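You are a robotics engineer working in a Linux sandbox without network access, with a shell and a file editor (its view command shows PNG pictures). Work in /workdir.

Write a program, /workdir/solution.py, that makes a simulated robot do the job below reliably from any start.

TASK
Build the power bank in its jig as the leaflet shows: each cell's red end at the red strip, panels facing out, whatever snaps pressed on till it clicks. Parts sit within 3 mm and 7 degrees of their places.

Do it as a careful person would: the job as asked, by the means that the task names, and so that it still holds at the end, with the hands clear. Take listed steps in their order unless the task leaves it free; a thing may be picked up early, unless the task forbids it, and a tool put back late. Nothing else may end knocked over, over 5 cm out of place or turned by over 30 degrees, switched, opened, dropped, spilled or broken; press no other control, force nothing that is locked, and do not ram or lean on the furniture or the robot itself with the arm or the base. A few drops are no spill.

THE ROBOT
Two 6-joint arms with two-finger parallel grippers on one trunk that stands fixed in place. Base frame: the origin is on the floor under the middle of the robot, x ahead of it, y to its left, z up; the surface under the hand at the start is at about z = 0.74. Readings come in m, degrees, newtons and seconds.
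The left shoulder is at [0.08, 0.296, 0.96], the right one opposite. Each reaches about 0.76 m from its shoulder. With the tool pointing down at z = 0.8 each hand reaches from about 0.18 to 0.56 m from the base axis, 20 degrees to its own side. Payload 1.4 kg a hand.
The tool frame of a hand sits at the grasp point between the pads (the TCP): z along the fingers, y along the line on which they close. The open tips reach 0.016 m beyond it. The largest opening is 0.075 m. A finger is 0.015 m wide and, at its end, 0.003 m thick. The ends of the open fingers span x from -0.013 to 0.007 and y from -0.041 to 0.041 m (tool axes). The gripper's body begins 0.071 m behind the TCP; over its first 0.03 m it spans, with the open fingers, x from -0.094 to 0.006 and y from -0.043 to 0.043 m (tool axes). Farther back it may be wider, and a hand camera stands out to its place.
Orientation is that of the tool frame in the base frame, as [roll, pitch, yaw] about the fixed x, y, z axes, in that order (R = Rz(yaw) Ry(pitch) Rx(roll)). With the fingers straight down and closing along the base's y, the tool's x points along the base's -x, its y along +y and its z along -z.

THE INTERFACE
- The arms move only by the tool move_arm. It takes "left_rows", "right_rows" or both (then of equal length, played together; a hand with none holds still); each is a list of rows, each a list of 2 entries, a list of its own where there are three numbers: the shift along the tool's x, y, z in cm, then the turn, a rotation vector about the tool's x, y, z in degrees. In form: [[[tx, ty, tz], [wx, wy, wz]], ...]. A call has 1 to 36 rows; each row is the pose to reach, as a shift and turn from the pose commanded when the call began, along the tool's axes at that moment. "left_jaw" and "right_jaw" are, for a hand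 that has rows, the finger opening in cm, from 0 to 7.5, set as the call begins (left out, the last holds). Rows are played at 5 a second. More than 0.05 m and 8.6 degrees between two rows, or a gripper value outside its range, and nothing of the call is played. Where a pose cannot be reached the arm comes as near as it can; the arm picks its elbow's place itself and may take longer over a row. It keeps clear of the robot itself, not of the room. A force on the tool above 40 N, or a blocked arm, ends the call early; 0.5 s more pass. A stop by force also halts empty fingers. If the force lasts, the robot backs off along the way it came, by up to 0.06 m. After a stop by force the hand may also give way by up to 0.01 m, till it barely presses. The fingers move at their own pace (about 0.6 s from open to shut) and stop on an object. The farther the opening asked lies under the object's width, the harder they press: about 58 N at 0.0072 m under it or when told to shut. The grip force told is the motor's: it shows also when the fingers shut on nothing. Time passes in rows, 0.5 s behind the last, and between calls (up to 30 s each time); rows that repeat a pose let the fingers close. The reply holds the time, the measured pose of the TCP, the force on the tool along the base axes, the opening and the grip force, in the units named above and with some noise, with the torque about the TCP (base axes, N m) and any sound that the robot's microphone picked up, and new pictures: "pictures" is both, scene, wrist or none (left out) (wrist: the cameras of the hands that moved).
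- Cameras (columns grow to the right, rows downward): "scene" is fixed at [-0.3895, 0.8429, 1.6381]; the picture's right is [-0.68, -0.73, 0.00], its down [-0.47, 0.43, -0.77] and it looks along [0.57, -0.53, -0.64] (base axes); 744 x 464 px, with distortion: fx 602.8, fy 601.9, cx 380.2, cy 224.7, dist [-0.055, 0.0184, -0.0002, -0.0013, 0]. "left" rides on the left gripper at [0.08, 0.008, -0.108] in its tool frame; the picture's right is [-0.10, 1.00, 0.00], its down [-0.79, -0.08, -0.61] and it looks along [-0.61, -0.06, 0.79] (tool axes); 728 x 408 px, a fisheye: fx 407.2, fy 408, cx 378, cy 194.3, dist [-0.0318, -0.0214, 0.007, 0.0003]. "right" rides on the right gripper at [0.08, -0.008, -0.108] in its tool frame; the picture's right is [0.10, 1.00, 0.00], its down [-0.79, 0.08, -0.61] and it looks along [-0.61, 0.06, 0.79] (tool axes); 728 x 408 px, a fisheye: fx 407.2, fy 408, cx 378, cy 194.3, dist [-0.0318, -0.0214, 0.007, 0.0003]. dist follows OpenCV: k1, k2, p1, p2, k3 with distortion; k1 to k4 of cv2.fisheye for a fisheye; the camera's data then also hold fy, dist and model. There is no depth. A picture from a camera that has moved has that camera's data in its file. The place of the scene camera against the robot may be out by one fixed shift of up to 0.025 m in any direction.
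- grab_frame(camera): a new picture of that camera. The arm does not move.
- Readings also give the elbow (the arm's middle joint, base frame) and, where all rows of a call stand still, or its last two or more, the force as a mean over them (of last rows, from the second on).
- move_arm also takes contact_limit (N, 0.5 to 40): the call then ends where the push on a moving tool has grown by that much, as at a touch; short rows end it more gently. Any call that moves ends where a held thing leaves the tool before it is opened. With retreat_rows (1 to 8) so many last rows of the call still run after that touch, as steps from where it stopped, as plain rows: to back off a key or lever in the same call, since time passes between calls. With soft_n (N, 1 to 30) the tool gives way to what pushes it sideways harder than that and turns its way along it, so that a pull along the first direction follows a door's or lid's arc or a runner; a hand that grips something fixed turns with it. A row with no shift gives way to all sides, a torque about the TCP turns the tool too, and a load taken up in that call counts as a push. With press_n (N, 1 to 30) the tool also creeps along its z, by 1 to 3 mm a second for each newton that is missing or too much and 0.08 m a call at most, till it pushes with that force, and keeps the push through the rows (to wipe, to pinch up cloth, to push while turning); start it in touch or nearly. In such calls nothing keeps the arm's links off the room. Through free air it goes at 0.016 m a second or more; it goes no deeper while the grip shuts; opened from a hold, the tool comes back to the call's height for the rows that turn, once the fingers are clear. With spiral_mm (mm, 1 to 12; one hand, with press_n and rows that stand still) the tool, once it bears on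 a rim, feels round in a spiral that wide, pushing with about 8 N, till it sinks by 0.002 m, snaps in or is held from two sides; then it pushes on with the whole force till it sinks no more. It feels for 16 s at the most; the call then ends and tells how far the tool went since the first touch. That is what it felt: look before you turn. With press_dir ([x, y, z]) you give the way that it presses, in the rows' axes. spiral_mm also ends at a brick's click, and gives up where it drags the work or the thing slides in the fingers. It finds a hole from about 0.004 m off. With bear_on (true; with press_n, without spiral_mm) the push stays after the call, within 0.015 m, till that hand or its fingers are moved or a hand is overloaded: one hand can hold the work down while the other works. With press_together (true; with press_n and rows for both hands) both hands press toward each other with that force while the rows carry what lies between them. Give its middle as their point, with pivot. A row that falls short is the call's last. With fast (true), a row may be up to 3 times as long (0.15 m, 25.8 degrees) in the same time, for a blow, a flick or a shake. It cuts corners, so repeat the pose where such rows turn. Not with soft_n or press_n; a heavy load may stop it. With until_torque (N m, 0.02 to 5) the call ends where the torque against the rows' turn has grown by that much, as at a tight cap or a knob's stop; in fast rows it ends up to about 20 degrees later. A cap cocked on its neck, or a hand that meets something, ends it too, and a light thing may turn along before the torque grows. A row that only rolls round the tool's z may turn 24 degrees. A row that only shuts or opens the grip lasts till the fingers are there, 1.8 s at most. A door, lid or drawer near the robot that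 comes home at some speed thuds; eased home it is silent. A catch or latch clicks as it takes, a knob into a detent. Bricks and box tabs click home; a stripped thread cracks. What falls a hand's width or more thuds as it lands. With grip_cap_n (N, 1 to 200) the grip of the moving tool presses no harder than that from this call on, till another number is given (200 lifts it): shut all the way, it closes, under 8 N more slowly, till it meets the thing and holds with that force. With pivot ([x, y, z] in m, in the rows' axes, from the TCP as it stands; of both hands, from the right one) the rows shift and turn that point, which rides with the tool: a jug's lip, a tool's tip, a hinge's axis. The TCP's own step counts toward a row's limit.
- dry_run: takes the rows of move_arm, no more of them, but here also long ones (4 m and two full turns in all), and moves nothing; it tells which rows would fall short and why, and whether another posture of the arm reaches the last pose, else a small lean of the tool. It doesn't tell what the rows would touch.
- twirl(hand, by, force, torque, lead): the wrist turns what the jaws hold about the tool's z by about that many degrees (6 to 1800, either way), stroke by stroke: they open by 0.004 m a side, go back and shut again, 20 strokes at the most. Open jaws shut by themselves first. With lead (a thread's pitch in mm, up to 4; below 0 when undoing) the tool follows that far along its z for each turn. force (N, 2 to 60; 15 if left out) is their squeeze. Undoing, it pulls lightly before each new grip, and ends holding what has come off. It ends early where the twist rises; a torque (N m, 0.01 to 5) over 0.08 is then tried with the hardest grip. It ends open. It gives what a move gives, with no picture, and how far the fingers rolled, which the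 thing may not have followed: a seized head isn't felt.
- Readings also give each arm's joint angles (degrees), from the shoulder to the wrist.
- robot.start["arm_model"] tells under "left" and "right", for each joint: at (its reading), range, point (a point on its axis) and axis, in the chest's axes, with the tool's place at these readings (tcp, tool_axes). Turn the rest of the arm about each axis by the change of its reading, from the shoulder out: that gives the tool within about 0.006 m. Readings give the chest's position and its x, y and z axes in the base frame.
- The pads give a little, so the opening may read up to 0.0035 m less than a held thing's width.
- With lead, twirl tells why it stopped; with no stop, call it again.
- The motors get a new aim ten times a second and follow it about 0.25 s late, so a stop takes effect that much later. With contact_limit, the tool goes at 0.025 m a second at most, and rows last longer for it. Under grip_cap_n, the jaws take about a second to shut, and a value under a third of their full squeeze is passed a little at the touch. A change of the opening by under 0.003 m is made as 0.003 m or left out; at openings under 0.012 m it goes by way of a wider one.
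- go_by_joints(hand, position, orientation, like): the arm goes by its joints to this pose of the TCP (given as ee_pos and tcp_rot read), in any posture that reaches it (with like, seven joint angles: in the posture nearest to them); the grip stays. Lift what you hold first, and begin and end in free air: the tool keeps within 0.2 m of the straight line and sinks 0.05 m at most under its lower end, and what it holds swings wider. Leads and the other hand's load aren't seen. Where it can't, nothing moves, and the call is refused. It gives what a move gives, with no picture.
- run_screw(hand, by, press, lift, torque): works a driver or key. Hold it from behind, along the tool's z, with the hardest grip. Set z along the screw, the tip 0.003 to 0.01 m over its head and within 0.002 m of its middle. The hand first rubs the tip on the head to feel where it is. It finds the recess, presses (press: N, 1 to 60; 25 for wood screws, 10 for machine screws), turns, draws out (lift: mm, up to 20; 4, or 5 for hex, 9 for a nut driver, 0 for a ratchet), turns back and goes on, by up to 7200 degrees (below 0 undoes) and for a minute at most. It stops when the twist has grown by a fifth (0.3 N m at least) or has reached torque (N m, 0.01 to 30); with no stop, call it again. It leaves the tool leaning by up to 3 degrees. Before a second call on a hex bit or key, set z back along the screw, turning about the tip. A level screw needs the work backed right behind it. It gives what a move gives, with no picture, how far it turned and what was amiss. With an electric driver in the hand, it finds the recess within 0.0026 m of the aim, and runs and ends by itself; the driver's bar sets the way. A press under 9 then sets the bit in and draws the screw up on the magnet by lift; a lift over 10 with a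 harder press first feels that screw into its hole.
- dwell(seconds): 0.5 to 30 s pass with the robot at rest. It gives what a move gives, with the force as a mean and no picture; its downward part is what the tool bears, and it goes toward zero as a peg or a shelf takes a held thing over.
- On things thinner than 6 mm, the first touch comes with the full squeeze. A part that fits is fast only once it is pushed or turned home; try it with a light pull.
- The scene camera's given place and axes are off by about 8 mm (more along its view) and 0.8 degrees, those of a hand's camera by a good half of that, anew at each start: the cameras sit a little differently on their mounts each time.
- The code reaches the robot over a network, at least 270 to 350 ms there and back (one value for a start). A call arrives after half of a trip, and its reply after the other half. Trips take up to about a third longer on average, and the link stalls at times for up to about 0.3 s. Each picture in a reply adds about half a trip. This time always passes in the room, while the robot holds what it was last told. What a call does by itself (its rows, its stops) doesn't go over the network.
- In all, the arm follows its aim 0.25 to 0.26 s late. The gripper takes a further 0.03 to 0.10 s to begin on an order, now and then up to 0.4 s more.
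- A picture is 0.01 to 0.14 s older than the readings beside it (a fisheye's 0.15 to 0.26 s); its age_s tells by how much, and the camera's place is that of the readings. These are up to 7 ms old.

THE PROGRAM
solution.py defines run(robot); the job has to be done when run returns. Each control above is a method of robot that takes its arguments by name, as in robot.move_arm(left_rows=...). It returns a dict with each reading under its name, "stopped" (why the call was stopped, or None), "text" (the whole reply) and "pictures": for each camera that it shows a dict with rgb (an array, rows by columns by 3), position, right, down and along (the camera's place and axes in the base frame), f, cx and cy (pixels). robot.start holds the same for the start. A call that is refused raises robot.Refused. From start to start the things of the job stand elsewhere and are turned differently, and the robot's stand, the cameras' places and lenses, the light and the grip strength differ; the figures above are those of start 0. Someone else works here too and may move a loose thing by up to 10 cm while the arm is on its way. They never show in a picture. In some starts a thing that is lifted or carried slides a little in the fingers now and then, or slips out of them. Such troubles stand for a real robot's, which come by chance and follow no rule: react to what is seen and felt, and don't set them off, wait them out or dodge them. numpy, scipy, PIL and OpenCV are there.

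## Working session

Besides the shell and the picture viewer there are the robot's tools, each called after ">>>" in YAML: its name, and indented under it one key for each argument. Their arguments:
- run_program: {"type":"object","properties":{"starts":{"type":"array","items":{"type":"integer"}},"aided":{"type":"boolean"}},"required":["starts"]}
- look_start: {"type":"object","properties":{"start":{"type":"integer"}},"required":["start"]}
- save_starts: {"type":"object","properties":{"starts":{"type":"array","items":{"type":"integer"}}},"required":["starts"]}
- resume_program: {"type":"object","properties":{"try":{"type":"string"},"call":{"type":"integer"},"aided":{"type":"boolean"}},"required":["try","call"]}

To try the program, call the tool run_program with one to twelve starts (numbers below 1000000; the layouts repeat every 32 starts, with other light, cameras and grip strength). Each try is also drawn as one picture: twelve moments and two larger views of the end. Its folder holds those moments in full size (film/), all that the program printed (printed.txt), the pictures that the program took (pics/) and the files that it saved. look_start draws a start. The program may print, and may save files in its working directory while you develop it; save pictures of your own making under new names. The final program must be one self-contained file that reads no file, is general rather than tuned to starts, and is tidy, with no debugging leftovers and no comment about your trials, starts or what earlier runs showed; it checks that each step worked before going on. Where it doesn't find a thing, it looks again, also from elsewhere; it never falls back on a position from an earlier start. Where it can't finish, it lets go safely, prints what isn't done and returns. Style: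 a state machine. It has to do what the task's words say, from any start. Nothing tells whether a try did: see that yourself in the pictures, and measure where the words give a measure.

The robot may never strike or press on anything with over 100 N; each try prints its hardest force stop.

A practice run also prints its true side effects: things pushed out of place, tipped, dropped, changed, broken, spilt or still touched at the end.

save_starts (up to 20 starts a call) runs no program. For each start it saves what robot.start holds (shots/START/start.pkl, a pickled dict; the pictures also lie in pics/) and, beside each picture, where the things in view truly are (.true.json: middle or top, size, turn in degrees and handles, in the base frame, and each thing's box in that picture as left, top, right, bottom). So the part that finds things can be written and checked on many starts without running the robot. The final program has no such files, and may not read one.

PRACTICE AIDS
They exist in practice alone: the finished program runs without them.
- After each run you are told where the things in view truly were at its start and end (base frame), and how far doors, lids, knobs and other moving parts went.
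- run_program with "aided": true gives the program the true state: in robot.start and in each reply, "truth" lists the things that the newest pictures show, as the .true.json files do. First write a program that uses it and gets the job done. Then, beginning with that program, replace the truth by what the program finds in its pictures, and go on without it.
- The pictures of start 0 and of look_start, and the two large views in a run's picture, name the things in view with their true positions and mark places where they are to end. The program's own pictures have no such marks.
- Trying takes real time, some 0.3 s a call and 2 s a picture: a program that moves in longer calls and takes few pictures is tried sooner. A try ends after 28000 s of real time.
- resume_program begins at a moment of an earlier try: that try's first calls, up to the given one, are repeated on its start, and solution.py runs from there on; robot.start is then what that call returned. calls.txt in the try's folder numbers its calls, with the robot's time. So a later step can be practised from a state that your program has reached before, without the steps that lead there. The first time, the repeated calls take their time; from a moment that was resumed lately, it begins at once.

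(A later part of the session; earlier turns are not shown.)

```bash
cd /workdir && cat src/m_job.py
```

```text
# ---------------------------------------------------------------- the job

# Where each hand looks from: x, distance from the middle line, z, turn outward, lean, opening.
LOOKOUTS = [(0.27, 0.39, 0.97, 24, -5, WIDE), (0.24, 0.26, 0.95, -10, -20, 0.045), (0.36, 0.18, 0.97, -10, -3, 0),
            (0.44, 0.18, 0.93, -3, 25, 0), (0.40, 0.50, 0.95, -20, 8, 0)]
SEARCH_GRID = [np.array([x, y, TABLE_Z]) for x in (0.27, 0.44, 0.61) for y in np.arange(-0.54, 0.64, 0.195)]
MOST_SETBACKS = 10          # in any one step
LOAD = 2.2                  # newtons with which a part bears on a ledge
SOFTNESS = 7.5 * MM         # how far the hand gives way sideways to a newton
IN_PADS = np.array([1, 0, 1, 0, 1, 0])      # the motions that flat pads leave to a part
GRASP_DOUBT = spread([1.8, 0.2, 1.3], [0.3, 1.5, 0.25])
SLIDE_DOUBT = spread([5, 0.2, 5], [0.3, 10, 0.25])


def lookout(arm, x, y, z, yaw, pitch):
    return pose(pointing(yaw * arm.side, pitch), (x, y * arm.side, z))


def parking(arm):
    return lookout(arm, 0.22, 0.52, 0.97, 35, 0)


def hover(T, height):
    """A pose from which the hand comes straight down on T, or along its fingers where it leans sideways."""
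    return shift(*unit(Z - T[2, 1] * T[:3, 1]) * height) @ T


@dataclass(eq=False)
class Step:
    """The building in of one part."""

    kind: Kind
    seat: np.ndarray
    part: Body = None           # once it has been let go in the seat
    done: bool = False          # whether it has been seen in place or, if it snaps, heard to click
    doubt: float = 1.0          # how likely it is to need a press
    taps: int = 0
    searches: int = 0           # in vain
    setbacks: float = 0.0


class Job:
    """The state machine: each state is a method that gives the next one."""

    def __init__(self, robot):
        self.rig, self.kinds = Rig(robot), kinds_in_order()
        self.scene = Scene(self.rig.arms)
        self.steps = [Step(kind, seat) for kind in self.kinds.values() for seat in kind.seats]
        self.step = self.steps[0]
        self.active = self.part = self.carry = self.last_seen = None
        self.frame = self.goal = self.taken = None
        self.rounds, self.snaps, self.pops, self.glances = 0, 0, 0, []

    def run(self, state):
        while state:
            try:
                state = state()
            except Halted:
                state = self.setback(self.recover)

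    # ------------------------------------------------------------ helpers

    @property
    def kind(self):
        return self.step.kind

    @property
    def arm(self):
        return self.carry.arm

    @property
    def floor(self):
        """The height above which the hands may move freely."""
        held = [arm.holding for arm in self.rig.arms]
        tops = [apply(body.pose, body.shape.corners)[:, 2].max() for body in self.scene.bodies() if body not in held]
        return max(tops + [TABLE_Z + 45 * MM]) + 15 * MM

    @property
    def clicked(self):
        """Whether something has snapped since the part was taken or touched."""
        return self.rig.snaps > self.snaps

    @property
    def unsnapped(self):
        """How many of the placed parts still have to snap."""
        return sum(bool(step.part and step.kind.guides.snap) for step in self.steps) - self.rig.snaps

    @property
    def pressable(self):
        """The steps with a placed part that snaps and is not under the lid."""
        lid = [step.kind.name for step in self.steps].index("lid")
        return [step for step in self.steps[lid if self.steps[lid].part else 0:] if step.part and step.kind.guides.snap]

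    def setback(self, state, weight=1.0):
        """Goes on with that state, unless too much has gone wrong in this step."""
        self.step.setbacks += weight
        if self.step.setbacks <= MOST_SETBACKS:
            return state
        return self.give_up if self.step.setbacks <= MOST_SETBACKS + 3 else self.report

    def planner(self, part):
        return Planner(self.scene, part, self.step.seat)

    def shun(self):
        """Makes the present grasp less likely to be chosen again."""
        self.part.shunned.append((self.arm, self.carry.index))

    def lose(self):
        """Forgets a part that is not where it was thought to be."""
        self.last_seen = self.part.place
        self.scene.forget(self.part)
        self.part = None
        return self.setback(self.search)

    def travel(self, arm, T, jaw=None, margin=0.0):
        """Takes one hand to T, over all things, while the other keeps out of its way."""
        if self.active not in (None, arm):
            self.park()
        self.active, arm.bias, arm.jaw = arm, np.zeros(3), jaw or arm.opening
        T = shift(*off_plate(hand_points(T, arm.jaw))) @ T
        if arm.adrift:
            free = arm.pose_at(self.rig.raised(arm, arm.aim, self.floor))
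            self.rig.play(arm, self.rig.line(arm, free, 0.01) + [arm.joints_for(shift(x=max(0.25 - free[0, 3], 0)) @ free)])
            with suppress(Halted):
                self.rig.jump(arm, arm.aim)
        self.rig.play(arm, self.rig.route(arm, T, self.floor + margin), jaw)

    def view_from(self, arm, T, jaw=None):
        self.travel(arm, T, jaw)
        return self.rig.look(arm)

    def park(self):
        if self.active:
            self.travel(self.active, parking(self.active), margin=0.03)
        self.active = None

    def look_at(self, point, distance=0.11):
        """A picture of that point, if a hand can get there."""
        arm, T = vantage(self.scene, self.rig.arms, point, distance)
        with suppress(Halted):
            if arm:
                view = self.view_from(arm, T, WIDE)
                self.scene.sight_fixtures(view)
                return view

    def housing_in(self, view):
        """The housing's pose as a picture shows it, or else as it is known."""
        frame = self.scene.sight(view, self.scene.housing)
        return self.scene.housing.pose if frame is None else frame

    def gripping(self, arm):
        """Whether the fingers are as far apart as the grasp should keep them."""
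        width, askew = self.kind.grasps.widths[self.carry.index], 10 * MM * abs(self.carry.pick[2, 1])
        return -2.2 * MM - 0.05 * width < arm.opening - width < 0.2 * MM + 0.05 * width + askew

    def gauge(self, view):
        """Finds how the part sits in the fingers. Since things behind it may mislead, a change has to suit
        the picture before as well; and since the hand shades the part, no shading is expected."""
        arm, shape, flat = view.arm, self.part.shape, np.zeros(3)
        self.part.pose = arm.held
        present, taken = inv(arm.grasp @ arm.mount), inv(self.taken @ arm.mount)
        others = self.scene.around(view, self.part)
        self.glances = self.glances[-1:] + [(view, others)]
        near = fit_shape(view, shape, taken, carried(GRASP_DOUBT, self.taken), flat, others)
        choices = [(present, 1.1), (between(present, near.T, 2)[0], 1.07), (near.T, 1.0)]
        if near.score < 0.5 and len(self.glances) > 1:
            slid = fit_shape(view, shape, taken, carried(SLIDE_DOUBT, self.taken), flat, others).T
            if shape.distance(apply(inv(arm.mount @ slid), PAD_POINTS)).min() < 0:
                choices.append((slid, 0.6))
        best = np.argmax([trust * sum(0.05 + support(picture, shape, T, flat, behind) for picture, behind in self.glances)
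                          for T, trust in choices])
        arm.grasp = inv(arm.mount @ choices[best][0])
        if best == 3:
            self.taken = self.taken @ from_twist(to_twist(inv(self.taken) @ arm.grasp) * IN_PADS)
        self.part.pose = arm.held

    def measure(self, view):
        """Fits the held part and the housing to one picture; gives whether the housing showed."""
        scene = self.scene
        self.gauge(view)
        frame = scene.sight(view, scene.housing)
        if frame is not None:
            self.frame = frame
        return frame is not None

    def tool_at(self, offset=(0, 0, 0, 0)):
        """The tool's pose that holds the part in its seat, moved by an offset (x, y, z, turn) in the housing's axes."""
        seat = shift(*self.goal[:3, 3] + offset[:3]) @ turn(Z, offset[3]) @ pose(self.goal[:3, :3])
        return self.frame @ seat @ self.arm.grasp

    def landing(self):
        """By how much the held part's foot is off its seat (x, y, z, turn) in the housing's axes,
        and the heights of its two ends."""
        held, kind = inv(self.frame) @ self.arm.held, self.kind
        points = kind.foot + np.vstack([0 * Z, kind.ends * (kind.axle is None)]) @ self.goal[:3, :3]
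        misses = apply(held, points) - apply(self.goal, points)
        return np.r_[misses[0], wrap(heading(held) - heading(self.goal))], misses[1:, 2]

    def touch_down(self, offset, within, tries):
        """Lowers the held part lightly till it lands near an offset (x, y) from its seat, and gives its landing."""
        arm, guides = self.arm, self.kind.guides
        for _ in range(tries):
            self.rig.hop(arm, self.tool_at(np.r_[offset, 0, 0]), guides.entry + 7 * MM, guides.ledge - 8 * MM)
            miss = self.landing()[0]
            arm.bias = arm.bias + 0.5 * self.frame[:3, :2] @ (offset - miss[:2])
            if norm(offset - miss[:2]) < within or self.clicked:
                break
        return miss

    def slide(self, offset, push=(0, 0)):
        """Pushes the held part along what it bears on, to an offset, and gives its landing."""
        foot = apply(inv(self.arm.grasp), self.kind.foot)
        self.rig.rub(self.arm, self.tool_at(offset), foot, LOAD, self.frame[:3, :2] @ push)
        return self.landing()

    def rub_in(self):
        """Sets the part down and rubs it to and fro, edging sideways, till it drops in; gives whether it did.
        The push that it takes each way is learnt from stroke to stroke. A part that cannot be laid aside
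        also counts as in if, in a later round, it has sunk a little and will not be edged any more."""
        guides = self.kind.guides
        start, *targets = guides.zigzag()
        miss, heights = self.slide(self.touch_down(start, 2.4 * MM, 3) * [1, 1, 1, 0])
        ledge = heights - max(heights.mean() - guides.ledge - 3 * MM, 0)
        pushes = np.outer([1, -1], 0.5 * unit(guides.stroke))
        for count, target in enumerate(targets):
            drops = ledge - heights
            if self.clicked or heights.max() < guides.low or min(drops.mean(), drops.min() / 0.6) > guides.sink:
                return np.abs(miss[:2]).max() < 6 * MM
            if np.abs(miss[:2]).max() > 9 * MM:
                return False
            miss, heights = self.slide(np.r_[target, miss[2], 0], pushes[count % 2])
            pushes[count % 2] += (0.6 * (target - miss[:2]) / SOFTNESS).clip(-0.4, 0.4)
            pushes = pushes.clip(-1 - 2 * (guides.stroke > 0), 1 + 2 * (guides.stroke > 0))
        caught = norm((target - miss[:2])[guides.stroke == 0]) > 4 * MM and (ledge - heights).mean() > 1.5 * MM
        return caught and self.rounds > 0 and not self.kind.stands

    def set_on(self):
        """Sets the part down till it lands on its seat; gives whether it did."""
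        return norm(self.touch_down(np.zeros(2), 0.9 * MM, 8)[:2]) < 0.9 * MM or self.clicked

    def lay_down(self, goal):
        """Sets the held part on the table, so that it comes to rest at the goal."""
        arm = self.active
        tool = eased(goal @ arm.grasp)
        tool[2, 3] += TABLE_Z - apply(tool @ inv(arm.grasp), self.part.shape.points)[:, 2].min()
        self.travel(arm, shift(z=14 * MM) @ tool)
        self.rig.hop(arm, tool, 11 * MM, -7 * MM)
        self.leave_at(goal)

    def touch(self, arm, T, tip):
        """Sets the shut fingertips lightly on what lies under them at the pose T."""
        self.rig.settle(arm, shift(z=7 * MM) @ T, tip, 0.8 * MM, 2.5 * MM, 3, 5 * MM)
        self.rig.hop(arm, T, 4 * MM, -7 * MM)

    def let_go(self):
        """Opens the fingers as far as there is room, and lifts them clear."""
        rig, arm = self.rig, self.active
        rig.relax(arm)
        shut = arm.opening
        jaws = np.minimum(shut + np.array([3.6, 4.8, 6.5, 9, 12]) * MM, WIDE)
        room = clearance(hand_points(np.tile(arm.pose, (len(jaws), 1, 1)), jaws), self.scene.bodies(arm.holding))
        jaw = jaws[np.minimum.accumulate(room) >= min(room[0] - 0.1 * MM, 1.5 * MM)][-1]
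        for jaw in jaw, jaw + 3 * MM:
            rig.grip(arm, jaw)
            if arm.opening > shut + 2 * MM:
                break
        if shut + 2 * MM < arm.opening < jaw - 2.5 * MM:
            rig.grip(arm, arm.opening - 0.5 * MM)
        arm.holding = None
        rig.play(arm, rig.line(arm, hover(arm.pose, 22 * MM), 5 * MM))

    def leave_at(self, T):
        """Notes where the active hand leaves the part."""
        self.part.pose, self.part.cov = T, spread(2, 4)
        self.part.pin(self.active, self.active.q)

    def fell_in(self, part):
        """Whether a part lies in a free seat already; if so, it counts as placed there."""
        for step in self.steps:
            misses = apply(part.pose, part.kind.ends) - apply(self.scene.housing.pose @ step.seat, part.kind.ends)
            if step.kind is part.kind and not step.part and np.abs(misses).max() < 6 * MM:
                self.step, self.part, self.last_seen = step, part, None
                step.part, step.doubt, part.seat = part, 1.0, step.seat
                return True
        return False

    def in_seat(self, view):
        """Whether a picture shows both ends of the placed part in their seat; None if it does not show the part.
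        It may lean a little in its guides, and its distance from the camera tells least."""
        part, kind = self.part, self.kind
        seat = self.housing_in(view) @ part.seat
        self.leave_at(seat)
        part.cov = carried(spread([1.5, 1.5, 3], 2.5 + 2.5 * unit(np.abs(kind.ends[0]))), shift(*kind.foot))
        if self.scene.examine(view, part, least=FAINT)[0] > FAINT:
            ends = apply(part.pose, kind.ends)
            misses, rays = ends - apply(seat, kind.ends), unit(ends - view.camera[:3, 3])
            misses -= rays * (rays * misses).sum(1, keepdims=True).clip(-3.5 * MM, 3.5 * MM)
            return np.linalg.norm(misses, axis=1).max() < 3 * MM and angle_between(part.pose[:3, 2], seat[:3, 2]) < 10 * DEG

    # ------------------------------------------------------------ states

    def overview(self):
        """Both hands look over the table; their cameras are gauged on the fingers, and all things are found."""
        rig, scene, views = self.rig, self.scene, []
        for arm in sorted(rig.arms, key=lambda arm: -abs(arm.pose[1, 3])):
            rig.jump(arm, arm.joints_for(parking(arm)))
        for arm in rig.arms:
            own = []
            for *spot, jaw in LOOKOUTS:
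                rig.play(arm, rig.line(arm, shift(x=-0.01 * self.step.setbacks) @ lookout(arm, *spot), 0.035), jaw)
                own.append(rig.look(arm))
                own[-1].hidden[:] = 0
            rig.play(arm, rig.line(arm, parking(arm), 0.035))
            arm.mount = find_mount(arm.hand, [(view, view.opening) for view in own[:2]])[0]
            arm.wood = wood_colour([view.mask_fingers() for view in own])
            views += own
        scene.find_housing(views)
        if not scene.housing:
            return self.setback(self.overview)
        scene.find_leaflet(views)
        scene.take_stock(views, self.kinds)
        return self.choose

    def choose(self):
        """Takes up the leaflet's next step; before a new kind of part, all that snaps has to have clicked."""
        waiting, pressable = [step for step in self.steps if not step.part], self.pressable
        if self.rig.pops > self.pops:
            self.pops, near = self.rig.pops, (self.scene.housing.pose @ self.step.seat)[:3, 3]
            for step in pressable:
                step.doubt = max(step.doubt, 0.9 * np.exp(-max(step.part.distance(near), 0) / 0.04))
        if pressable and not (waiting and pressable[-1].kind is waiting[0].kind):
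            if self.unsnapped > 0 or any(step.doubt == 1 for step in pressable):
                self.step = max(pressable, key=lambda step: step.doubt)
                return self.tap
            for step in pressable:
                step.done, step.doubt = True, 0.01
                self.scene.merge(step.part)
        if not waiting:
            return self.finish
        self.step = waiting[0]
        return self.plan

    def plan(self):
        """Picks the part, the hand and the grasp."""
        self.scene.refresh()
        loose, arms = self.scene.loose(self.kind), self.rig.arms
        planners = [self.planner(part) for part in [part for part in loose if self.scene.on_housing(part.place)] or loose]
        if not planners:
            return self.setback(self.search)
        carries = [planner.direct(planner.part.pose, arms) for planner in planners]
        if cheapest(carries).cost > DETOUR + 1:
            carries = [planner.plan(planner.part.pose, arms) for planner in planners]
        self.carry = cheapest(carries)
        self.part = planners[carries.index(self.carry)].part
        return self.inspect if np.isfinite(self.carry.cost) else self.draw_near

    def draw_near(self):
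        """Drags a part that no grasp reaches to a better distance, with the fingertips hooked over its edge."""
        rig, scene, part = self.rig, self.scene, self.part
        out = min(((part.place - arm.base[:3, 3]) * [1, 1, 0] for arm in rig.arms), key=norm)
        way = unit(out) * np.sign(0.35 - norm(out))
        hook = part.hook(way)
        arm, T, tip, cost = fingertips_on(rig.arms, hook, scene.bodies(part), None, 0, range(-56, 57, 7))
        if not (np.isfinite(cost) and scene.reexamine(self.view_from(arm, shift(z=30 * MM) @ T, WIDE), part)):
            return self.lose()
        if np.isfinite(self.planner(part).plan(part.pose, rig.arms).cost):
            return self.setback(self.plan, 0.5)
        T = shift(*part.hook(way) - hook) @ T
        self.travel(arm, shift(z=20 * MM) @ T, 0)
        self.touch(arm, T, tip)
        start = arm.pose
        for step in self.planner(part).drag(way):
            rig.rub(arm, shift(*step) @ start, tip, 2, 1.5 * way)
        self.leave_at(shift(*(arm.pose - start)[:2, 3]) @ part.pose)
        rig.play(arm, rig.line(arm, shift(z=20 * MM) @ arm.pose, 8 * MM))
        return self.setback(self.plan)

    def search(self):
        """Looks for a part of the next kind: where one was last seen, round that place, then all over the table.
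        What may be one is looked at from nearer by, and a poorer match will do after a search in vain."""
        scene, kind, views, followed = self.scene, self.kind, [], []
        centre = scene.housing.place if self.last_seen is None else np.r_[self.last_seen[:2], TABLE_Z]
        near = [centre + 0.07 * way for way in (0 * X, -X, Y, X, -Y)] if self.last_seen is not None else []
        spots = near + sorted(SEARCH_GRID, key=lambda point: norm(point - centre))
        known, least = len(scene.loose(kind)), GOOD if self.step.searches == 0 else FAIR
        while spots:
            lead = scene.lead(kind, followed) if len(followed) < 6 else None
            if lead:
                followed.append(lead)
            view = self.look_at(lead.place, 0.08) if lead else self.look_at(spots.pop(0), 0.12 + 0.01 * (self.step.setbacks % 3))
            if view:
                views = views[-2:] + [view]
                scene.find(views[-1:] if lead else views, kind, [lead.pose] if lead else [], least if lead else GOOD)
            if len(scene.loose(kind)) > known:
                scene.ground(scene.parts[-1])
                if not self.fell_in(scene.parts[-1]):
                    return self.plan
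                return self.choose if kind.guides.snap else self.check
        self.step.searches += 1
        return self.plan

    def inspect(self):
        """Looks at the part from just above, and plans the grasp anew on what it sees."""
        part, scene = self.part, self.scene
        for _ in range(3):
            arm, planned = self.arm, self.carry.pick
            view = self.view_from(arm, hover(planned, 35 * MM + 0.25 * part.kind.size.max()), WIDE)
            scene.sight_fixtures(view)
            if not scene.reexamine(view, part):
                view = self.look_at(part.place)
                if not (view and scene.reexamine(view, part)):
                    return self.lose()
            if part.kind.guides.snap and not self.step.taps and self.fell_in(part):
                return self.choose
            for other in scene.parts:
                if other is not part and other.seat is None and other.distance(part.place) < 0.05:
                    scene.examine(view, other, 2)
            planner = self.planner(part)
            carry = planner.plan(part.pose, [arm])
            if carry.cost > self.carry.cost + 2:
                carry = planner.plan(part.pose, self.rig.arms)
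            if not np.isfinite(carry.cost):
                return self.setback(self.plan)
            self.carry, moved = carry, to_twist(inv(planned) @ carry.pick)
            if carry.arm is arm and norm(moved[:3]) < 0.025 and norm(moved[3:]) < 22 * DEG:
                break
        return self.take

    def take(self):
        """Comes down over the part, shuts the fingers, makes sure that they hold it, and lifts it.
        It is set down again if the housing may have come up with it."""
        rig, arm, part, carry = self.rig, self.arm, self.part, self.carry
        self.travel(arm, hover(carry.pick, 26 * MM), carry.opening)
        rig.settle(arm, hover(carry.pick, 14 * MM), PAD, 1 * MM, 2.5 * MM, 3, 4 * MM)
        rig.settle(arm, carry.pick, PAD, 0.7 * MM, 0.7 * MM, 10)
        miss = to_twist(inv(carry.pick) @ arm.pose)
        rig.grip(arm, 0)
        if not self.gripping(arm):
            rig.grip(arm, carry.opening)
            rig.play(arm, rig.line(arm, hover(arm.pose, 24 * MM), 5 * MM))
            self.shun()
            return self.setback(self.plan)
        arm.holding, part.anchor, askew = part, None, inv(part.pose) @ arm.pose
        arm.grasp = self.taken = part.kind.grasps.poses[carry.index] @ from_twist(miss * IN_PADS)
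        self.frame, self.goal = self.scene.housing.pose, inv(self.scene.housing.pose) @ carry.goal
        self.rounds, self.snaps, self.glances = 0, rig.snaps, []
        bed, gripped, inside = part.pose, arm.pose, self.scene.on_housing(part.place) and part.place[2] < TABLE_Z + 36 * MM
        rig.play(arm, rig.line(arm, hover(arm.pose, 24 * MM), 4 * MM) + [arm.joints_for(hover(arm.pose, 45 * MM))])
        view = rig.look(arm)
        if inside and self.scene.sight(view, self.scene.housing) is None:
            rig.settle(arm, gripped, PAD, 1 * MM, 1.5 * MM, 3)
            self.leave_at(bed)
            self.let_go()
            self.shun()
            return self.setback(self.plan)
        if arm.opening > part.kind.grasps.widths[carry.index] + 1 * MM:
            arm.grasp = askew
            return self.setback(self.put_aside, 0.5)
        self.gauge(view)
        return self.bring if carry.final else self.put_down

    def put_down(self):
        """Lays the part on the table, to take it another way."""
        self.lay_down(self.carry.goal)
        self.let_go()
        return self.setback(self.plan, 0.5)

    def put_aside(self):
        """Gives up a grasp with which the part would not go in."""
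        goal = self.planner(self.part).aside(self.arm) if self.kind.stands else None
        if goal is None:
            return self.bring if self.carry.final else self.put_down
        self.shun()
        self.carry.goal, self.carry.final = goal, False
        return self.put_down

    def bring(self):
        """Holds the part over its seat, and sees both in one picture."""
        arm, entry = self.arm, self.kind.guides.entry
        if self.kind.stands and self.rounds == 0 and arm.leeway(self.tool_at((0, 0, entry + 6 * MM, 0))) < 0:
            self.rounds += 1
            return self.setback(self.put_aside)
        seen = self.measure(self.view_from(arm, self.tool_at((0, 0, entry + 14 * MM, 0))))
        if arm.empty:
            return self.setback(self.recover)
        if not seen:
            asides = np.array([self.tool_at((x, y, entry + 30 * MM, 0)) for x, y in ((0, -0.075), (0.04, -0.075), (0, 0.06))])
            asides = asides[np.isfinite(reach_costs(arm, asides))]
            if any(self.measure(self.view_from(arm, aside)) for aside in asides) or len(asides):
                self.travel(arm, self.tool_at((0, 0, entry + 14 * MM, 0)))
        grasp = arm.grasp
        self.rig.settle(arm, self.tool_at((0, 0, entry + 6 * MM, 0)), inv(grasp)[:3, 3], 0.8 * MM, 2.5 * MM, 3)
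        self.measure(self.rig.look(arm))
        return self.insert if np.abs(apply(inv(grasp) @ arm.grasp, PAD) - PAD).max() < 3 * MM else self.setback(self.bring)

    def insert(self):
        """Brings the part into its guides and works it down in them."""
        guides = self.kind.guides
        if not (self.rub_in() if guides.sink else self.set_on()):
            self.rounds += 1
            return self.release if self.clicked else self.setback(self.bring if self.rounds % 3 else self.put_aside)
        miss = self.landing()[0]
        if guides.snap == "held":
            self.rig.press(self.arm, PAD, self.snaps)
            self.rounds += 1
            if not self.clicked and self.rounds < 3:
                return self.setback(self.bring)
        elif miss[2] > guides.home + 1.5 * MM:
            for way in BOTH:
                miss = self.slide(miss - [0, 0, 2 * MM, 0], 0.7 * way * unit(guides.stroke))[0]
        return self.release

    def release(self):
        """Lets the part go in its seat."""
        step, part = self.step, self.part
        self.leave_at(self.frame @ self.goal)
        step.part, step.doubt, step.taps, part.seat, self.last_seen = part, 1.0, 0, self.goal, None
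        self.let_go()
        if not self.kind.guides.snap:
            return self.check
        if self.clicked:
            step.done, step.doubt = True, 0.2 if self.kind.guides.snap == "held" else 1.0
        return self.choose

    def tap(self):
        """Presses a placed part home with the shut fingertips."""
        rig, step, known = self.rig, self.step, self.scene.housing.pose
        top = apply(known @ step.seat, step.kind.shape.bounds[1] * Z)
        arm, T, tip, _ = fingertips_on(rig.arms, top, self.scene.bodies(step.part), self.active, step.taps)
        self.part, self.snaps, step.taps, step.doubt = step.part, rig.snaps, step.taps + 1, step.doubt / 2
        T = self.housing_in(self.view_from(arm, shift(z=20 * MM) @ T, 0)) @ inv(known) @ T
        self.touch(arm, T, tip)
        rig.press(arm, tip, self.snaps - (self.unsnapped <= 0))
        rig.play(arm, rig.line(arm, shift(z=20 * MM) @ T, 8 * MM))
        if self.clicked or self.unsnapped <= 0:
            step.done, step.doubt = True, 0.01
            return self.choose
        return self.setback(self.choose if step.done else self.check)

    def check(self):
        """Looks whether the part lies in its seat; if it does not, or will not click, it is taken out again."""
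        step, part, arm = self.step, self.part, self.active
        seated = self.in_seat(self.view_from(arm, hover(arm.pose, 28 * MM), WIDE))
        for side in () if seated else (0.04, -0.03):
            view = self.look_at(apply(self.scene.housing.pose @ step.seat, side * unit(step.seat[:3, 3] * [1, 1, 0])), 0.08)
            seated = self.in_seat(view) if view else seated
            if seated:
                break
        if not self.kind.guides.snap:
            step.done = bool(seated)
        elif seated and step.taps < 2:
            return self.choose
        elif seated is not None and not np.isfinite(self.planner(part).plan(part.pose, self.rig.arms).cost):
            return self.choose
        if step.done:
            return self.choose
        step.part = part.seat = None
        return self.setback(self.plan)

    def recover(self):
        """Sorts things out after a move that ended early."""
        arm, step = self.active, self.step
        if not self.scene.housing:
            return self.overview
        if not (arm and arm.holding):
            if step.part:
                return self.choose if step.done or self.kind.guides.snap else self.check
            if self.part and self.carry.arm:
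                self.shun()
            return self.plan
        self.part.pose = arm.held
        self.rig.play(arm, [arm.aim] * 4)
        if arm.empty and not step.part:
            arm.holding = None
            return self.lose()
        if step.part or self.clicked:
            return self.release
        self.rounds += 1
        return self.put_aside if self.rounds > 1 else self.bring if self.carry.final else self.put_down

    def give_up(self):
        """Lays down what the hand holds, and takes the hands away."""
        arm = self.active
        if arm and arm.holding:
            goal = None if self.step.part or self.clicked else self.planner(self.part).aside(arm)
            if goal is not None:
                self.lay_down(goal)
            self.let_go()
        return self.finish

    def finish(self):
        self.park()
        return self.report

    def report(self):
        left = [step.kind.name for step in self.steps if not step.done]
        if self.unsnapped > 0:
            left.append(f"{self.unsnapped} placed but not snapped")
        print("Not done: " + ", ".join(left) if left else "The power bank is built.")


def run(robot):
    job = Job(robot)
    job.run(job.overview)
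```

```bash
cd /workdir && cat src/g_parts.py src/k_rig.py
```

```text
# ---------------------------------------------------------------- the parts, their seats and the ways to hold them

PAD_OUTLINE = np.array([(6.8, 16), (-5, 16), (-17, 2), (-26, -11)]) * MM
PAD = 11 * MM * Z
PAD_POINTS = np.array([(x, 0, z) for x in (-5, 0, 5) for z in (2, 9, 15)]) * MM
HALF_TURN = turn(Z, np.pi)
EITHER_WAY = (np.eye(4), HALF_TURN)


class Grasps:
    """Poses of the tool in a part's frame, each with the width that it grips and a cost."""

    def __init__(self):
        self.poses, self.widths, self.costs = np.zeros((0, 4, 4)), np.zeros(0), np.zeros(0)

    def add(self, T, width, cost):
        self.poses, self.widths = np.vstack([self.poses, [T]]), np.r_[self.widths, width * MM]
        self.costs = np.r_[self.costs, cost]

    def from_above(self, across, width, spots, down=-Z):
        """Grasps that close along `across`, at several leans. A spot (x, y, z, cost) is where the fingertips reach."""
        for y in (across, -across):
            for pitch in range(-35, 43, 7):
                R = np.column_stack([np.cross(y, down), y, down]) @ rot(-Y * pitch * DEG)
                corners = PAD_OUTLINE[:, :1] * R[:, 0] + PAD_OUTLINE[:, 1:] * R[:, 2]
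                pad = R @ PAD
                pad += down * ((corners @ down).max() - pad @ down)
                for *spot, cost in spots:
                    self.add(pose(R, np.array(spot) * MM - pad), width, cost + (pitch / 30) ** 2)
        return self

    def all_round(self, width, depths):
        """Grasps that close along y and come from any side. A depth (mm, cost) is how far the tips pass the middle."""
        for side in np.eye(4), HALF_TURN:
            for angle in np.arange(0, 360, 7.5) * DEG:
                for depth, cost in depths:
                    self.add(turn(Y, angle) @ side @ shift(-MM, 0, depth * MM - TIP), width, cost + np.sin(2 * angle) ** 2 / 2)
        return self


@dataclass
class Guides:
    """How a part goes into its seat; heights are over the seat, all in millimetres."""

    entry: float                # where it meets the highest rim
    ledge: float                # where it hangs when it misses
    sink: float                 # by how much it has to drop from where it first landed to count as in
    low: float                  # under which it is in, wherever it first landed
    home: float                 # where it is let go
    stroke: tuple = (0, 0)      # how far it is rubbed to and fro
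    edging: tuple = (0,)        # through which offsets it is edged meanwhile, square to the strokes
    snap: str = ""              # "held" or "tapped": whether it is first pressed on before or after it is let go

    def __post_init__(self):
        for name in "entry", "ledge", "sink", "low", "home", "stroke", "edging":
            setattr(self, name, np.array(getattr(self, name)) * MM)

    def zigzag(self):
        """The offsets at which the part is set down and at which its strokes end."""
        across = np.interp(np.arange(0, len(self.edging) - 1, 0.1), np.arange(len(self.edging)), self.edging)
        sides = np.r_[0, (-1) ** np.arange(len(across) - 1)]
        return np.outer(across, self.stroke == 0) + np.outer(sides, self.stroke)


@dataclass(eq=False)
class Kind:
    """What the parts of one kind have in common."""

    name: str
    shape: Shape
    hues: list                  # the colours to look for
    grasps: Grasps
    seats: list                 # in the housing (mm)
    guides: Guides
    rests: tuple = (np.eye(4),)  # the turns in which it may lie; the first is upright
    twins: tuple = (np.eye(4),)  # the turns that leave it as it was
    flips: tuple = ()           # the turns that leave its outline as it was, but not its marks
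    guises: tuple = ()          # the ways of lying that look much alike from one side
    axle: np.ndarray = None     # about which it is round
    roll: int = 25              # how far the hand may lean sideways when it takes the part
    play: float = 14 * MM       # how much wider than the part the fingers best open
    levels: float = 10 * DEG    # up to which tilt it is taken to lie flat
    stands: bool = True         # whether it can be put down upright on the table

    def __post_init__(self):
        self.seats = [shift(*np.array(seat) * MM) for seat in self.seats]
        self.size = self.shape.bounds[1] - self.shape.bounds[0]
        self.foot = self.shape.bounds[0] * Z
        self.area = 0.25 * self.size.min() * self.size.max()
        self.ends = np.outer(BOTH, self.size / 2 * (X if self.size[0] >= self.size[1] else Y))

    def likelihood(self, T):
        """A part is likeliest to stand upright, and least likely to lie upside down."""
        return 0.9 + 0.1 * T[2, 2] if len(self.rests) > 1 else 1.0

    def half_height(self, T):
        return -(self.shape.points @ T[2, :3]).min()

    def stances(self, T):
        """The poses that look like T and suit the grasps: a round part may be spun about its axle."""
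        if self.axle is None:
            return [T]
        spins = T @ np.array([turn(self.axle, angle) for angle in np.arange(0, 360, 3) * DEG])
        if abs(T[2, :3] @ self.axle) > 0.9:
            return spins[:60:6]
        return [spins[(spins[:, 2, :3] @ np.roll(self.axle, 1)).argmax()]]


def quarter_turns(axis, quarters=(1, 2, 3)):
    return [np.eye(4)] + [turn(axis, q * np.pi / 2) for q in quarters]


def strip_kind(name, colour, hue, side):
    grasps = Grasps().from_above(Y, 3.3, [(x, 0, 1.1, (x / 45) ** 2) for x in np.arange(-55, 56, 11)])
    guides = Guides(11, 8.6, 3.7, 3.6, 3, (3.5, 0), np.array([-3.5, 3, -8]) * side)
    return Kind(name, strip_shape(colour), [hue], grasps, [(BAY, 34.8 * side, 17.6)], guides,
                quarter_turns(X, [1]), EITHER_WAY, roll=40, stands=False)


def panel_kind(name, shape, hue, end):
    grasps = Grasps().from_above(X, 3.6, [(0, y, 1.3, (y / 15) ** 2) for y in np.arange(-14, 15, 7)])
    guides = Guides(10.8, 10.7, 6.5, 4.4, 2, (0, 2.8), np.array([0, -2.5, 2]) * end)
    return Kind(name, shape, [hue], grasps, [(103.4 * end, 0, 21.4)], guides,
                quarter_turns(Y, [1, 3]), flips=[HALF_TURN], roll=40, stands=False)


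def cell_kind():
    grasps = Grasps().from_above(X, 18, [(0, y, -4, (y / 20) ** 2) for y in np.arange(-18, 19, 6)])
    grasps.from_above(Y, 65, [(0, 0, -3, 3)])
    guides = Guides(17.3, 14.5, 7, 10, 4.5, (0, 2.5), (0, 1), "tapped")
    return Kind("cell", cell_shape(), ["green"], grasps, [(x, 0, 18) for x in BAYS[::-1]], guides,
                flips=[HALF_TURN], axle=Y, levels=0)


def board_kind():
    grasps = Grasps().from_above(Y, 33.4, [(x, 0, -0.8, ((x - 9) / 6) ** 2) for x in (7, 9, 11)])
    grasps.from_above(Y, 48, [(x, 0, -6, 1.5 + (x / 10) ** 2) for x in (-6, 0, 6)])
    guides = Guides(4.3, 4.3, 3.3, 0.6, 0, (0, 3), (2.5, -2.5, 3))
    return Kind("circuit board", board_shape(), ["green"], grasps, [(80, 0, 18)], guides,
                quarter_turns(Y, [2]), flips=[HALF_TURN], play=9 * MM)


def display_kind():
    grasps = Grasps().all_round(27, [(3.5, 0), (1, 0.4)])
    grasps.from_above(X, 14, [(0, y, -3, 0.3 + (y / 8) ** 2) for y in (-5, 0, 5)])
    return Kind("display", display_shape(), ["blue", "pale"], grasps, [(71, 0, 24.3)],
                Guides(0, 0, 0, 0, 0, snap="held"), quarter_turns(Y, [1, 3, 2]), EITHER_WAY, quarter_turns(Y, [1, 3, 2])[1:])


def bar_kind():
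    spots = [(x, 0, z, (x / 40) ** 2 + cost) for x in np.arange(-60, 61, 10) for z, cost in ((-1.9, 0), (-1.2, 0.3))]
    return Kind("bar", bar_shape(), ["yellow"], Grasps().from_above(Y, 12, spots), [(BAY, 16 * s, 30.2) for s in BOTH],
                Guides(3.8, 3.8, 1.2, -2.5, 1.5, (3.5, 0), (4, -2.5, 3), "held"), twins=EITHER_WAY, roll=40)


def lid_kind():
    grasps = Grasps().from_above(Y, 14.5, [(x, 0, 6.3, (x / 22) ** 2) for x in np.arange(-30, 31, 10)])
    guides = Guides(13.5, 5, 4.5, 3.5, 1.5, (3, 0), (0, 2.5, -2.5), "held")
    return Kind("lid", lid_shape(), ["blue"], grasps, [(0, 0, LID_SEAT)], guides, flips=[HALF_TURN], roll=55)


def button_kind():
    grasps = Grasps().all_round(14.7, [(2.5, 0.6), (0.5, 1.2), (-1.5, 2)])
    grasps.from_above(Y, 14.7, [(0, 0, -3.7, 0), (0, 0, -2.5, 0.3)])
    for down in X, -X:
        grasps.from_above(Y, 14.7, [(5 * down[0], 0, z, 0.3 + (z / 4) ** 2) for z in (0, 2, 3.5)], down)
    guides = Guides(5.4, 5.4, 2, 1.5, 1.5, (0, 3), (4.5, -2.5, 3), "tapped")
    spins = [turn(Z, angle * DEG) for angle in range(0, 360, 20)]
    return Kind("button", button_shape(), ["red"], grasps, [(-78.2, 0, 43.1)], guides, quarter_turns(Y, [3, 2]), spins,
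                [turn(Y, np.pi)], [np.eye(4)] + [spin @ turn(Y, np.pi / 2) for spin in spins[:9]], Z)


def kinds_in_order():
    """The kinds of parts by name, in the order of the leaflet."""
    kinds = [strip_kind("red strip", RED, "red", 1), strip_kind("black strip", BLACK, "black", -1), cell_kind(), board_kind(),
             display_kind(), panel_kind("lamp panel", lamp_panel_shape(), "pale", -1),
             panel_kind("port panel", port_panel_shape(), "orange", 1), bar_kind(), lid_kind(), button_kind()]
    return {kind.name: kind for kind in kinds}


class Body:
    """A thing in the room; a part also has its kind and, once built in, its seat."""

    def __init__(self, shape, T, kind=None, cov=None):
        self.shape, self.pose, self.kind, self.cov = shape, T, kind, cov
        self.seat, self.anchor, self.shunned = None, None, []

    def pin(self, arm, q):
        """Notes from where the pose was taken, so that it follows what is learnt about that arm."""
        self.anchor = arm, q, inv(arm.pose_at(q)) @ self.pose

    def constrain(self, rows, wanted, doubt):
        """Moves the pose in its likeliest way so that rows @ (small motion) comes to what is wanted."""
        gain = self.cov @ rows.T @ np.linalg.inv(rows @ self.cov @ rows.T + doubt ** 2 * np.eye(len(rows)))
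        self.pose, self.cov = self.pose @ from_twist(gain @ wanted), self.cov - gain @ rows @ self.cov

    @property
    def place(self):
        return self.pose[:3, 3]

    def hook(self, way):
        """Where a fingertip has to be to pull the body that way: just behind it and under its top."""
        points = apply(self.pose, self.shape.points) - self.place
        return self.place + way * ((points @ way).min() - 6 * MM) + Z * (points[:, 2].max() - 4 * MM)

    def distance(self, points):
        return self.shape.distance(apply(inv(self.pose), points))


# ---------------------------------------------------------------- moving the arms

PRESSES = (20, 27, 33)      # newtons, one after the other till the click


class Halted(Exception):
    """A move ended early."""


def between(A, B, count):
    """Poses along the straight way from A to B, ending with B."""
    turning = rotvec(A[:3, :3].T @ B[:3, :3])
    return [pose(A[:3, :3] @ rot(turning * s), A[:3, 3] + s * (B[:3, 3] - A[:3, 3])) for s in np.arange(1, count + 1) / count]


def strides(A, B, step):
    """How many rows the way from A to B takes."""
    twist = to_twist(inv(A) @ B)
    return int(max(norm(twist[:3]) / step, norm(twist[3:]) / (7 * DEG))) + 1


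class Rig:
    """The robot's controls, in terms of paths of joint angles. It counts the snaps heard, less those that popped open."""

    def __init__(self, robot):
        self.robot, self.arms = robot, [Arm(hand, robot.start) for hand in SIDE]
        self.snaps = self.pops = 0

    def call(self, control, **arguments):
        try:
            reply = getattr(self.robot, control)(**arguments)
        except self.robot.Refused as reason:
            raise Halted(reason) from None
        for arm in self.arms:
            arm.read(reply)
        heard = str(reply.get("heard"))
        self.snaps += heard.count("click") + heard.count("snap") - heard.count("pop")
        self.pops += heard.count("pop")
        return reply

    def jump(self, arm, q):
        """Goes by the joints; afterwards the commanded pose is known exactly."""
        T = arm.base @ chain(q)[0]
        angles = Rotation.from_matrix(T[:3, :3]).as_euler("xyz", degrees=True)
        self.call("go_by_joints", hand=arm.hand, position=T[:3, 3].tolist(), orientation=angles.tolist(),
                  like=(np.insert(q, 2, 0) / DEG).tolist())
        arm.aim, arm.adrift = q, False

    def play(self, arm, path, jaw=None, pictures="none"):
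        """Moves through the joint angles of a path."""
        steps = [arm.aim]
        for q in map(within_limits, path):
            count = max(strides(chain(steps[-1])[0], chain(q)[0], 0.04), int(np.abs(q - steps[-1]).max() / (10 * DEG)) + 1)
            steps += list(np.linspace(steps[-1], q, count + 1)[1:])
        options = {} if jaw is None else {arm.hand + "_jaw": 100 * min(max(jaw, 0.0), WIDE)}
        for first in range(1, len(steps), 36):
            origin, part = inv(chain(arm.aim)[0]), steps[first:first + 36]
            twists = [to_twist(origin @ chain(q)[0]) for q in part]
            options[arm.hand + "_rows"] = [[(t[:3] * 100).tolist(), (t[3:] / DEG).tolist()] for t in twists]
            reply = self.call("move_arm", pictures=pictures, **options)
            options, arm.aim = {}, part[-1]
            if reply["stopped"] or any("out of reach" in key for key in reply):
                arm.aim, arm.adrift = arm.q, True
                raise Halted(reply["stopped"] or "a pose is out of reach")
        return reply

    def look(self, arm):
        """The hand's picture, once the arm has come to rest."""
        for _ in range(3):
            before = arm.pose
            reply = self.play(arm, [arm.aim], pictures="wrist")
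            if norm((arm.pose - before)[:3, 3]) < 1.5 * MM:
                break
        return View(arm, reply["pictures"][arm.hand]).mask_fingers()

    def grip(self, arm, jaw):
        self.play(arm, [arm.aim], jaw)

    def relax(self, arm):
        """Takes all strain out of the arm, so that it stays where it is when it lets go."""
        self.play(arm, [arm.q])

    def line(self, arm, T, step=0.02):
        """The path straight from the commanded pose to T."""
        start = arm.pose_at(arm.aim)
        return [arm.joints_for(A) for A in between(start, T, strides(start, T, step))]

    def raised(self, arm, q, floor):
        """Joint angles at which the hand and what it holds are clear of the floor and of the robot."""
        T = arm.pose_at(q)
        points = hand_points(T, max(arm.opening, arm.jaw))
        lowest = points[:, 2].min()
        if arm.holding:
            lowest = min(lowest, apply(T @ inv(arm.grasp), arm.holding.shape.corners)[:, 2].min())
        lift = max(floor - lowest, 0) * Z + off_shoulder(arm, T)
        lift += off_plate(points + lift)
        return within_limits(arm.joints_for(shift(*lift) @ T)) if lift.any() else q

    def route(self, arm, T, floor):
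        """The path that rises clear of the floor, crosses over by the joints and comes down to T."""
        end = arm.joints_for(T)
        up, over = self.raised(arm, arm.aim, floor), self.raised(arm, end, floor)
        across = np.linspace(up, over, strides(chain(up)[0], chain(over)[0], 0.03) + 1)[1:]
        down = between(arm.pose_at(over), T, strides(arm.pose_at(over), T, 0.015))
        return (self.line(arm, arm.pose_at(up)) + [self.raised(arm, q, floor) for q in across] +
                [arm.joints_for(A) for A in down])

    def settle(self, arm, T, point, across, upright, tries, step=3 * MM):
        """Goes straight to T, then makes up for friction till a point of the tool is within the given distances,
        which grow from try to try."""
        path = self.line(arm, shift(*arm.bias) @ T, step)
        for count in range(tries):
            self.play(arm, path)
            miss = apply(T, point) - apply(arm.pose, point)
            arm.bias = (arm.bias + 0.65 * miss).clip(-8 * MM, 8 * MM)
            if (np.abs(miss) / 1.12 ** count < [across, across, upright]).all():
                break
            path = [arm.joints_for(shift(*arm.bias) @ T)]

    def hop(self, arm, T, top, bottom):
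        """Lifts the command to a height over T, moves it across, and lowers it gently to another height."""
        start, T = arm.pose_at(arm.aim), shift(*arm.bias[:2]) @ T
        lift = T[2, 3] + top - start[2, 3]
        poses = [shift(z=lift * s) @ start for s in (0.6, 1, 1)] if lift > 5 * MM else []
        poses += [shift(z=z) @ T for z in np.linspace(top, bottom, int((top - bottom) / (3 * MM)) + 2)]
        self.play(arm, [arm.joints_for(A) for A in poses])

    def rub(self, arm, T, point, load, push):
        """Bears with a load on a point of the tool and pushes it along to where T puts it; then the push ends."""
        q, point = arm.joints_for(T), apply(T, point)
        rest = q + arm.torques(q, -load * Z, point) / STIFFNESS
        far = rest + (arm.torques(q, push, point) + FRICTION * np.tanh((q - arm.q) / (0.3 * DEG))) / STIFFNESS
        self.play(arm, [*np.linspace(arm.aim, far, 4)[1:], far, far, rest] if push.any() else [rest, rest])

    def press(self, arm, point, snaps):
        """Presses down with a point of the tool, harder each time, till there are more snaps than that."""
        rest, point = arm.q, apply(arm.pose, point)
        with suppress(Halted):
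            for force in PRESSES:
                strain = arm.torques(rest, -force * Z, point) / STIFFNESS
                self.play(arm, [rest + s * strain for s in (0.25, 0.45, 0.6, 0.75, 0.88, 1, 1, 1, 0.7, 0.4, 0.2, 0.1)])
                if self.snaps > snaps:
                    break
```

```bash
cd /workdir && python3 tt.py 038_start1007 | cut -c1-240 | tail -120; grep '\*\*' runs/038_start1007/trace.txt | cut -c1-200
```

```text
== 038_start1007
[24] overview 469.8 40.3 740.0 trays 2 missing [] 28s
[26]red_str l c1.1 r15 p7: -0.5,-4.5,7.6 ~5~-1.5,-1.0,3.3/4.0 IN see0.72[0.1 0.2 0.5] done t=127
[57]black_s l c0.4 r5 p0: 0.7,3.3,8.8/9.7 ~4~1.4,-0.6,3.3/2.7 IN see0.63[-0.8 0.5 -0.9] done t=171
[81]cell l c0.8 r0 p6: -0.2,0.1,8.2 ~-2.2,-0.1,5.2/5.2 IN open t=210
[101]cell l c0.8 r-1 p14: 0.6,0.5,9.4 ~-1.3,-0.1,5.3/5.3 IN open t=247
[122]cell l c0.8 r0 p15: 0.1,1.1,8.9 ~-1.5,-0.5,5.0/5.0 IN open t=280
[141]cell l c0.8 r-1 p7: -0.4,-0.0,8.7 ~-0.9,-0.1,5.0/5.0 IN open t=317
[162]cell l c1.1 r6 p9: 0.8,0.0,7.6 ~-0.7,-0.3,5.8/5.8 IN open t=361
[186]cell l c3.8 D r0 p7: [206]cell l c0.8 r0 p-2: 0.9,-0.3,6.9 ~0.0,-0.7,4.1/4.1 IN open t=434
s SNAP cell s SNAP cell s SNAP cell s SNAP cell s SNAP cell s SNAP cell [268]circuit r c0.3 r0 p0: 1.2,0.3,4.5/4.4 ~2~0.4,1.2,1.1/0.5 IN see0.43[0.2 0.4 -0.2] done t=560
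[291]display r c8.6 D r0 p38: [309]display r c0.5 r0 p8: -0.1,0.3,0.8/0.9 s SNAP done t=649
[329]lamp_pa l c2.9 r-20 p26: -1.8,-0.9,10.2/10.3 ~2~0.6,-3.4,4.2/2.9 IN ~2~see0.75[-1.3 -2.6 2.1] done t=716
[364]port_pa r c0.2 r0 p0: 0.0,0.7,7.0/7.1 ~1.7,-0.8,2.2/1.6 IN see0.48[0.0 -0.6 0.7] done t=765
[390]bar r c0.5 r0 p14: -0.5,3.0,5.1/4.6 ~4~-0.9,2.3,3.5/1.5 IN [421] !! stopped in row 9 (right hand): the arm was blocked; the commanded pose is now the measured one
[421] ** HALTED stopped in row 9 (right hand): the arm was blocked; the commanded pose is now the measured one
nosnap(r,p17) | -0.2,3.0,4.7/4.5 ~16~4.2,-0.7,1.2/1.8 IN [449] !! stopped in row 9 (right hand): the arm was blocked (hand on something outside); the commanded pose is now the measured one
[449] ** HALTED stopped in row 9 (right hand): the arm was blocked (hand on something outside); the commanded pose is now the measured one
nosnap(r,p14) | s m? m? m? m? [462] ** bring -> bring setbacks 3.0 true 446 59 777 y-90 t3 
m? m? m? m? 4.5,-8.7,10.9/11.3 ~6.3,-12.7,11.9/11.4 OUT done t=940
[481]bar r c1.1 r5 p21: m? m? m? m? -1.5,4.6,3.1/3.8 ~15~-2.8,-1.9,1.0/1.6 IN [521] !! stopped in row 8 (right hand): the arm was blocked; the commanded pose is now the measured one
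[521] ** HALTED stopped in row 8 (right hand): the arm was blocked; the commanded pose is now the measured one
nosnap(r,p23) | m? m? m? m? -0.3,4.6,1.5/1.6 ~20~2.2,0.4,-0.1/0.5 OUT | m? m? m? m? -0.5,5.1,-0.3/-0.5 ~20~2.2,1.6,-0.8/-0.8 OUT [584] ** insert -> put_aside setbacks 3.0 true 490 56 771 y90 t1 
[584] ** put_aside -> put_down setbacks 3.0 true 490 56 771 y90 t1 
[592]bar l c1.3 r0 p0: m? m? m? m? 1.0,4.7,0.8 ~20~1.2,0.5,1.0/1.3 OUT | m? m? m? m? 1.0,5.0,2.5/2.0 ~20~2.3,2.4,2.7/3.2 OUT | m? m? m? m? 1.7,5.5,1.7/1.5 ~20~4.8,1.2,1.1/2.0 OUT [697] ** insert -> put_aside setbacks 6.5 true 488 52 771 y90
[697] ** put_aside -> put_down setbacks 6.5 true 488 52 771 y90 t1 
[704]bar l c2.5 r0 p-21: m? m? m? m? m? 1.7,4.3,1.9/1.5 ~20~1.9,-1.0,-0.2/-0.1 OUT | m? m? m? m? 1.0,3.8,0.1 ~12~0.0,-0.8,-1.5/-1.5 IN nosnap(l,p-20) | m? m? m? m? 0.5,3.6,-1.4/-1.9 ~-4.8,4.2,-6.0/-9.3 IN nosnap(l,p-19) open t=1588
nosnap(l,p2) [805] ** tap -> check setbacks 10.0 true 492 65 748 y89 t0 
see0.57[-1.7 -2.5 -5.1] see0.52[3.9 1.4 -12.5] see0.34[-0.0 2.9 -13.3] open t=1623
nosnap(l,p0) [821] ** tap -> give_up setbacks 11.0 true 495 65 748 y89 t0 
[821] ** give_up -> finish setbacks 11.0 true 495 65 748 y89 t0 
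[421] ** HALTED stopped in row 9 (right hand): the arm was blocked; the commanded pose is now the measured one
[421] ** insert -> bring setbacks 1.0 true 459 67 773 y-89 t2 (est 455.2 59.2 776.5)
[449] ** HALTED stopped in row 9 (right hand): the arm was blocked (hand on something outside); the commanded pose is now the measured one
[449] ** insert -> bring setbacks 2.0 true 456 57 771 y-91 t0 (est 455.0 60.0 780.3)
[462] ** bring -> bring setbacks 3.0 true 446 59 777 y-90 t3 (est 449.9 58.8 780.4)
[521] ** HALTED stopped in row 8 (right hand): the arm was blocked; the commanded pose is now the measured one
[521] ** insert -> bring setbacks 1.0 true 485 62 771 y90 t6 (est 488.0 57.2 781.2)
[554] ** insert -> bring setbacks 2.0 true 489 54 771 y90 t2 (est 487.0 58.3 781.9)
[584] ** insert -> put_aside setbacks 3.0 true 490 56 771 y90 t1 (est 486.7 59.1 782.2)
[584] ** put_aside -> put_down setbacks 3.0 true 490 56 771 y90 t1 (est 486.7 59.1 782.2)
[632] ** insert -> bring setbacks 4.5 true 487 56 771 y90 t1 (est 487.0 60.3 779.7)
[664] ** insert -> bring setbacks 5.5 true 489 54 771 y90 t1 (est 487.5 60.5 779.8)
[697] ** insert -> put_aside setbacks 6.5 true 488 52 771 y90 t1 (est 486.7 60.1 779.4)
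[697] ** put_aside -> put_down setbacks 6.5 true 488 52 771 y90 t1 (est 486.7 60.1 779.4)
[750] ** insert -> bring setbacks 8.0 true 487 56 771 y90 t1 (est 487.5 59.4 780.3)
[776] ** insert -> bring setbacks 9.0 true 486 59 770 y90 t1 (est 487.8 59.2 780.9)
[805] ** tap -> check setbacks 10.0 true 492 65 748 y89 t0 (est 487.4 59.0 770.2)
[821] ** tap -> give_up setbacks 11.0 true 495 65 748 y89 t0 (est 484.5 58.9 756.9)
[821] ** give_up -> finish setbacks 11.0 true 495 65 748 y89 t0 (est 484.5 58.9 756.9)
```

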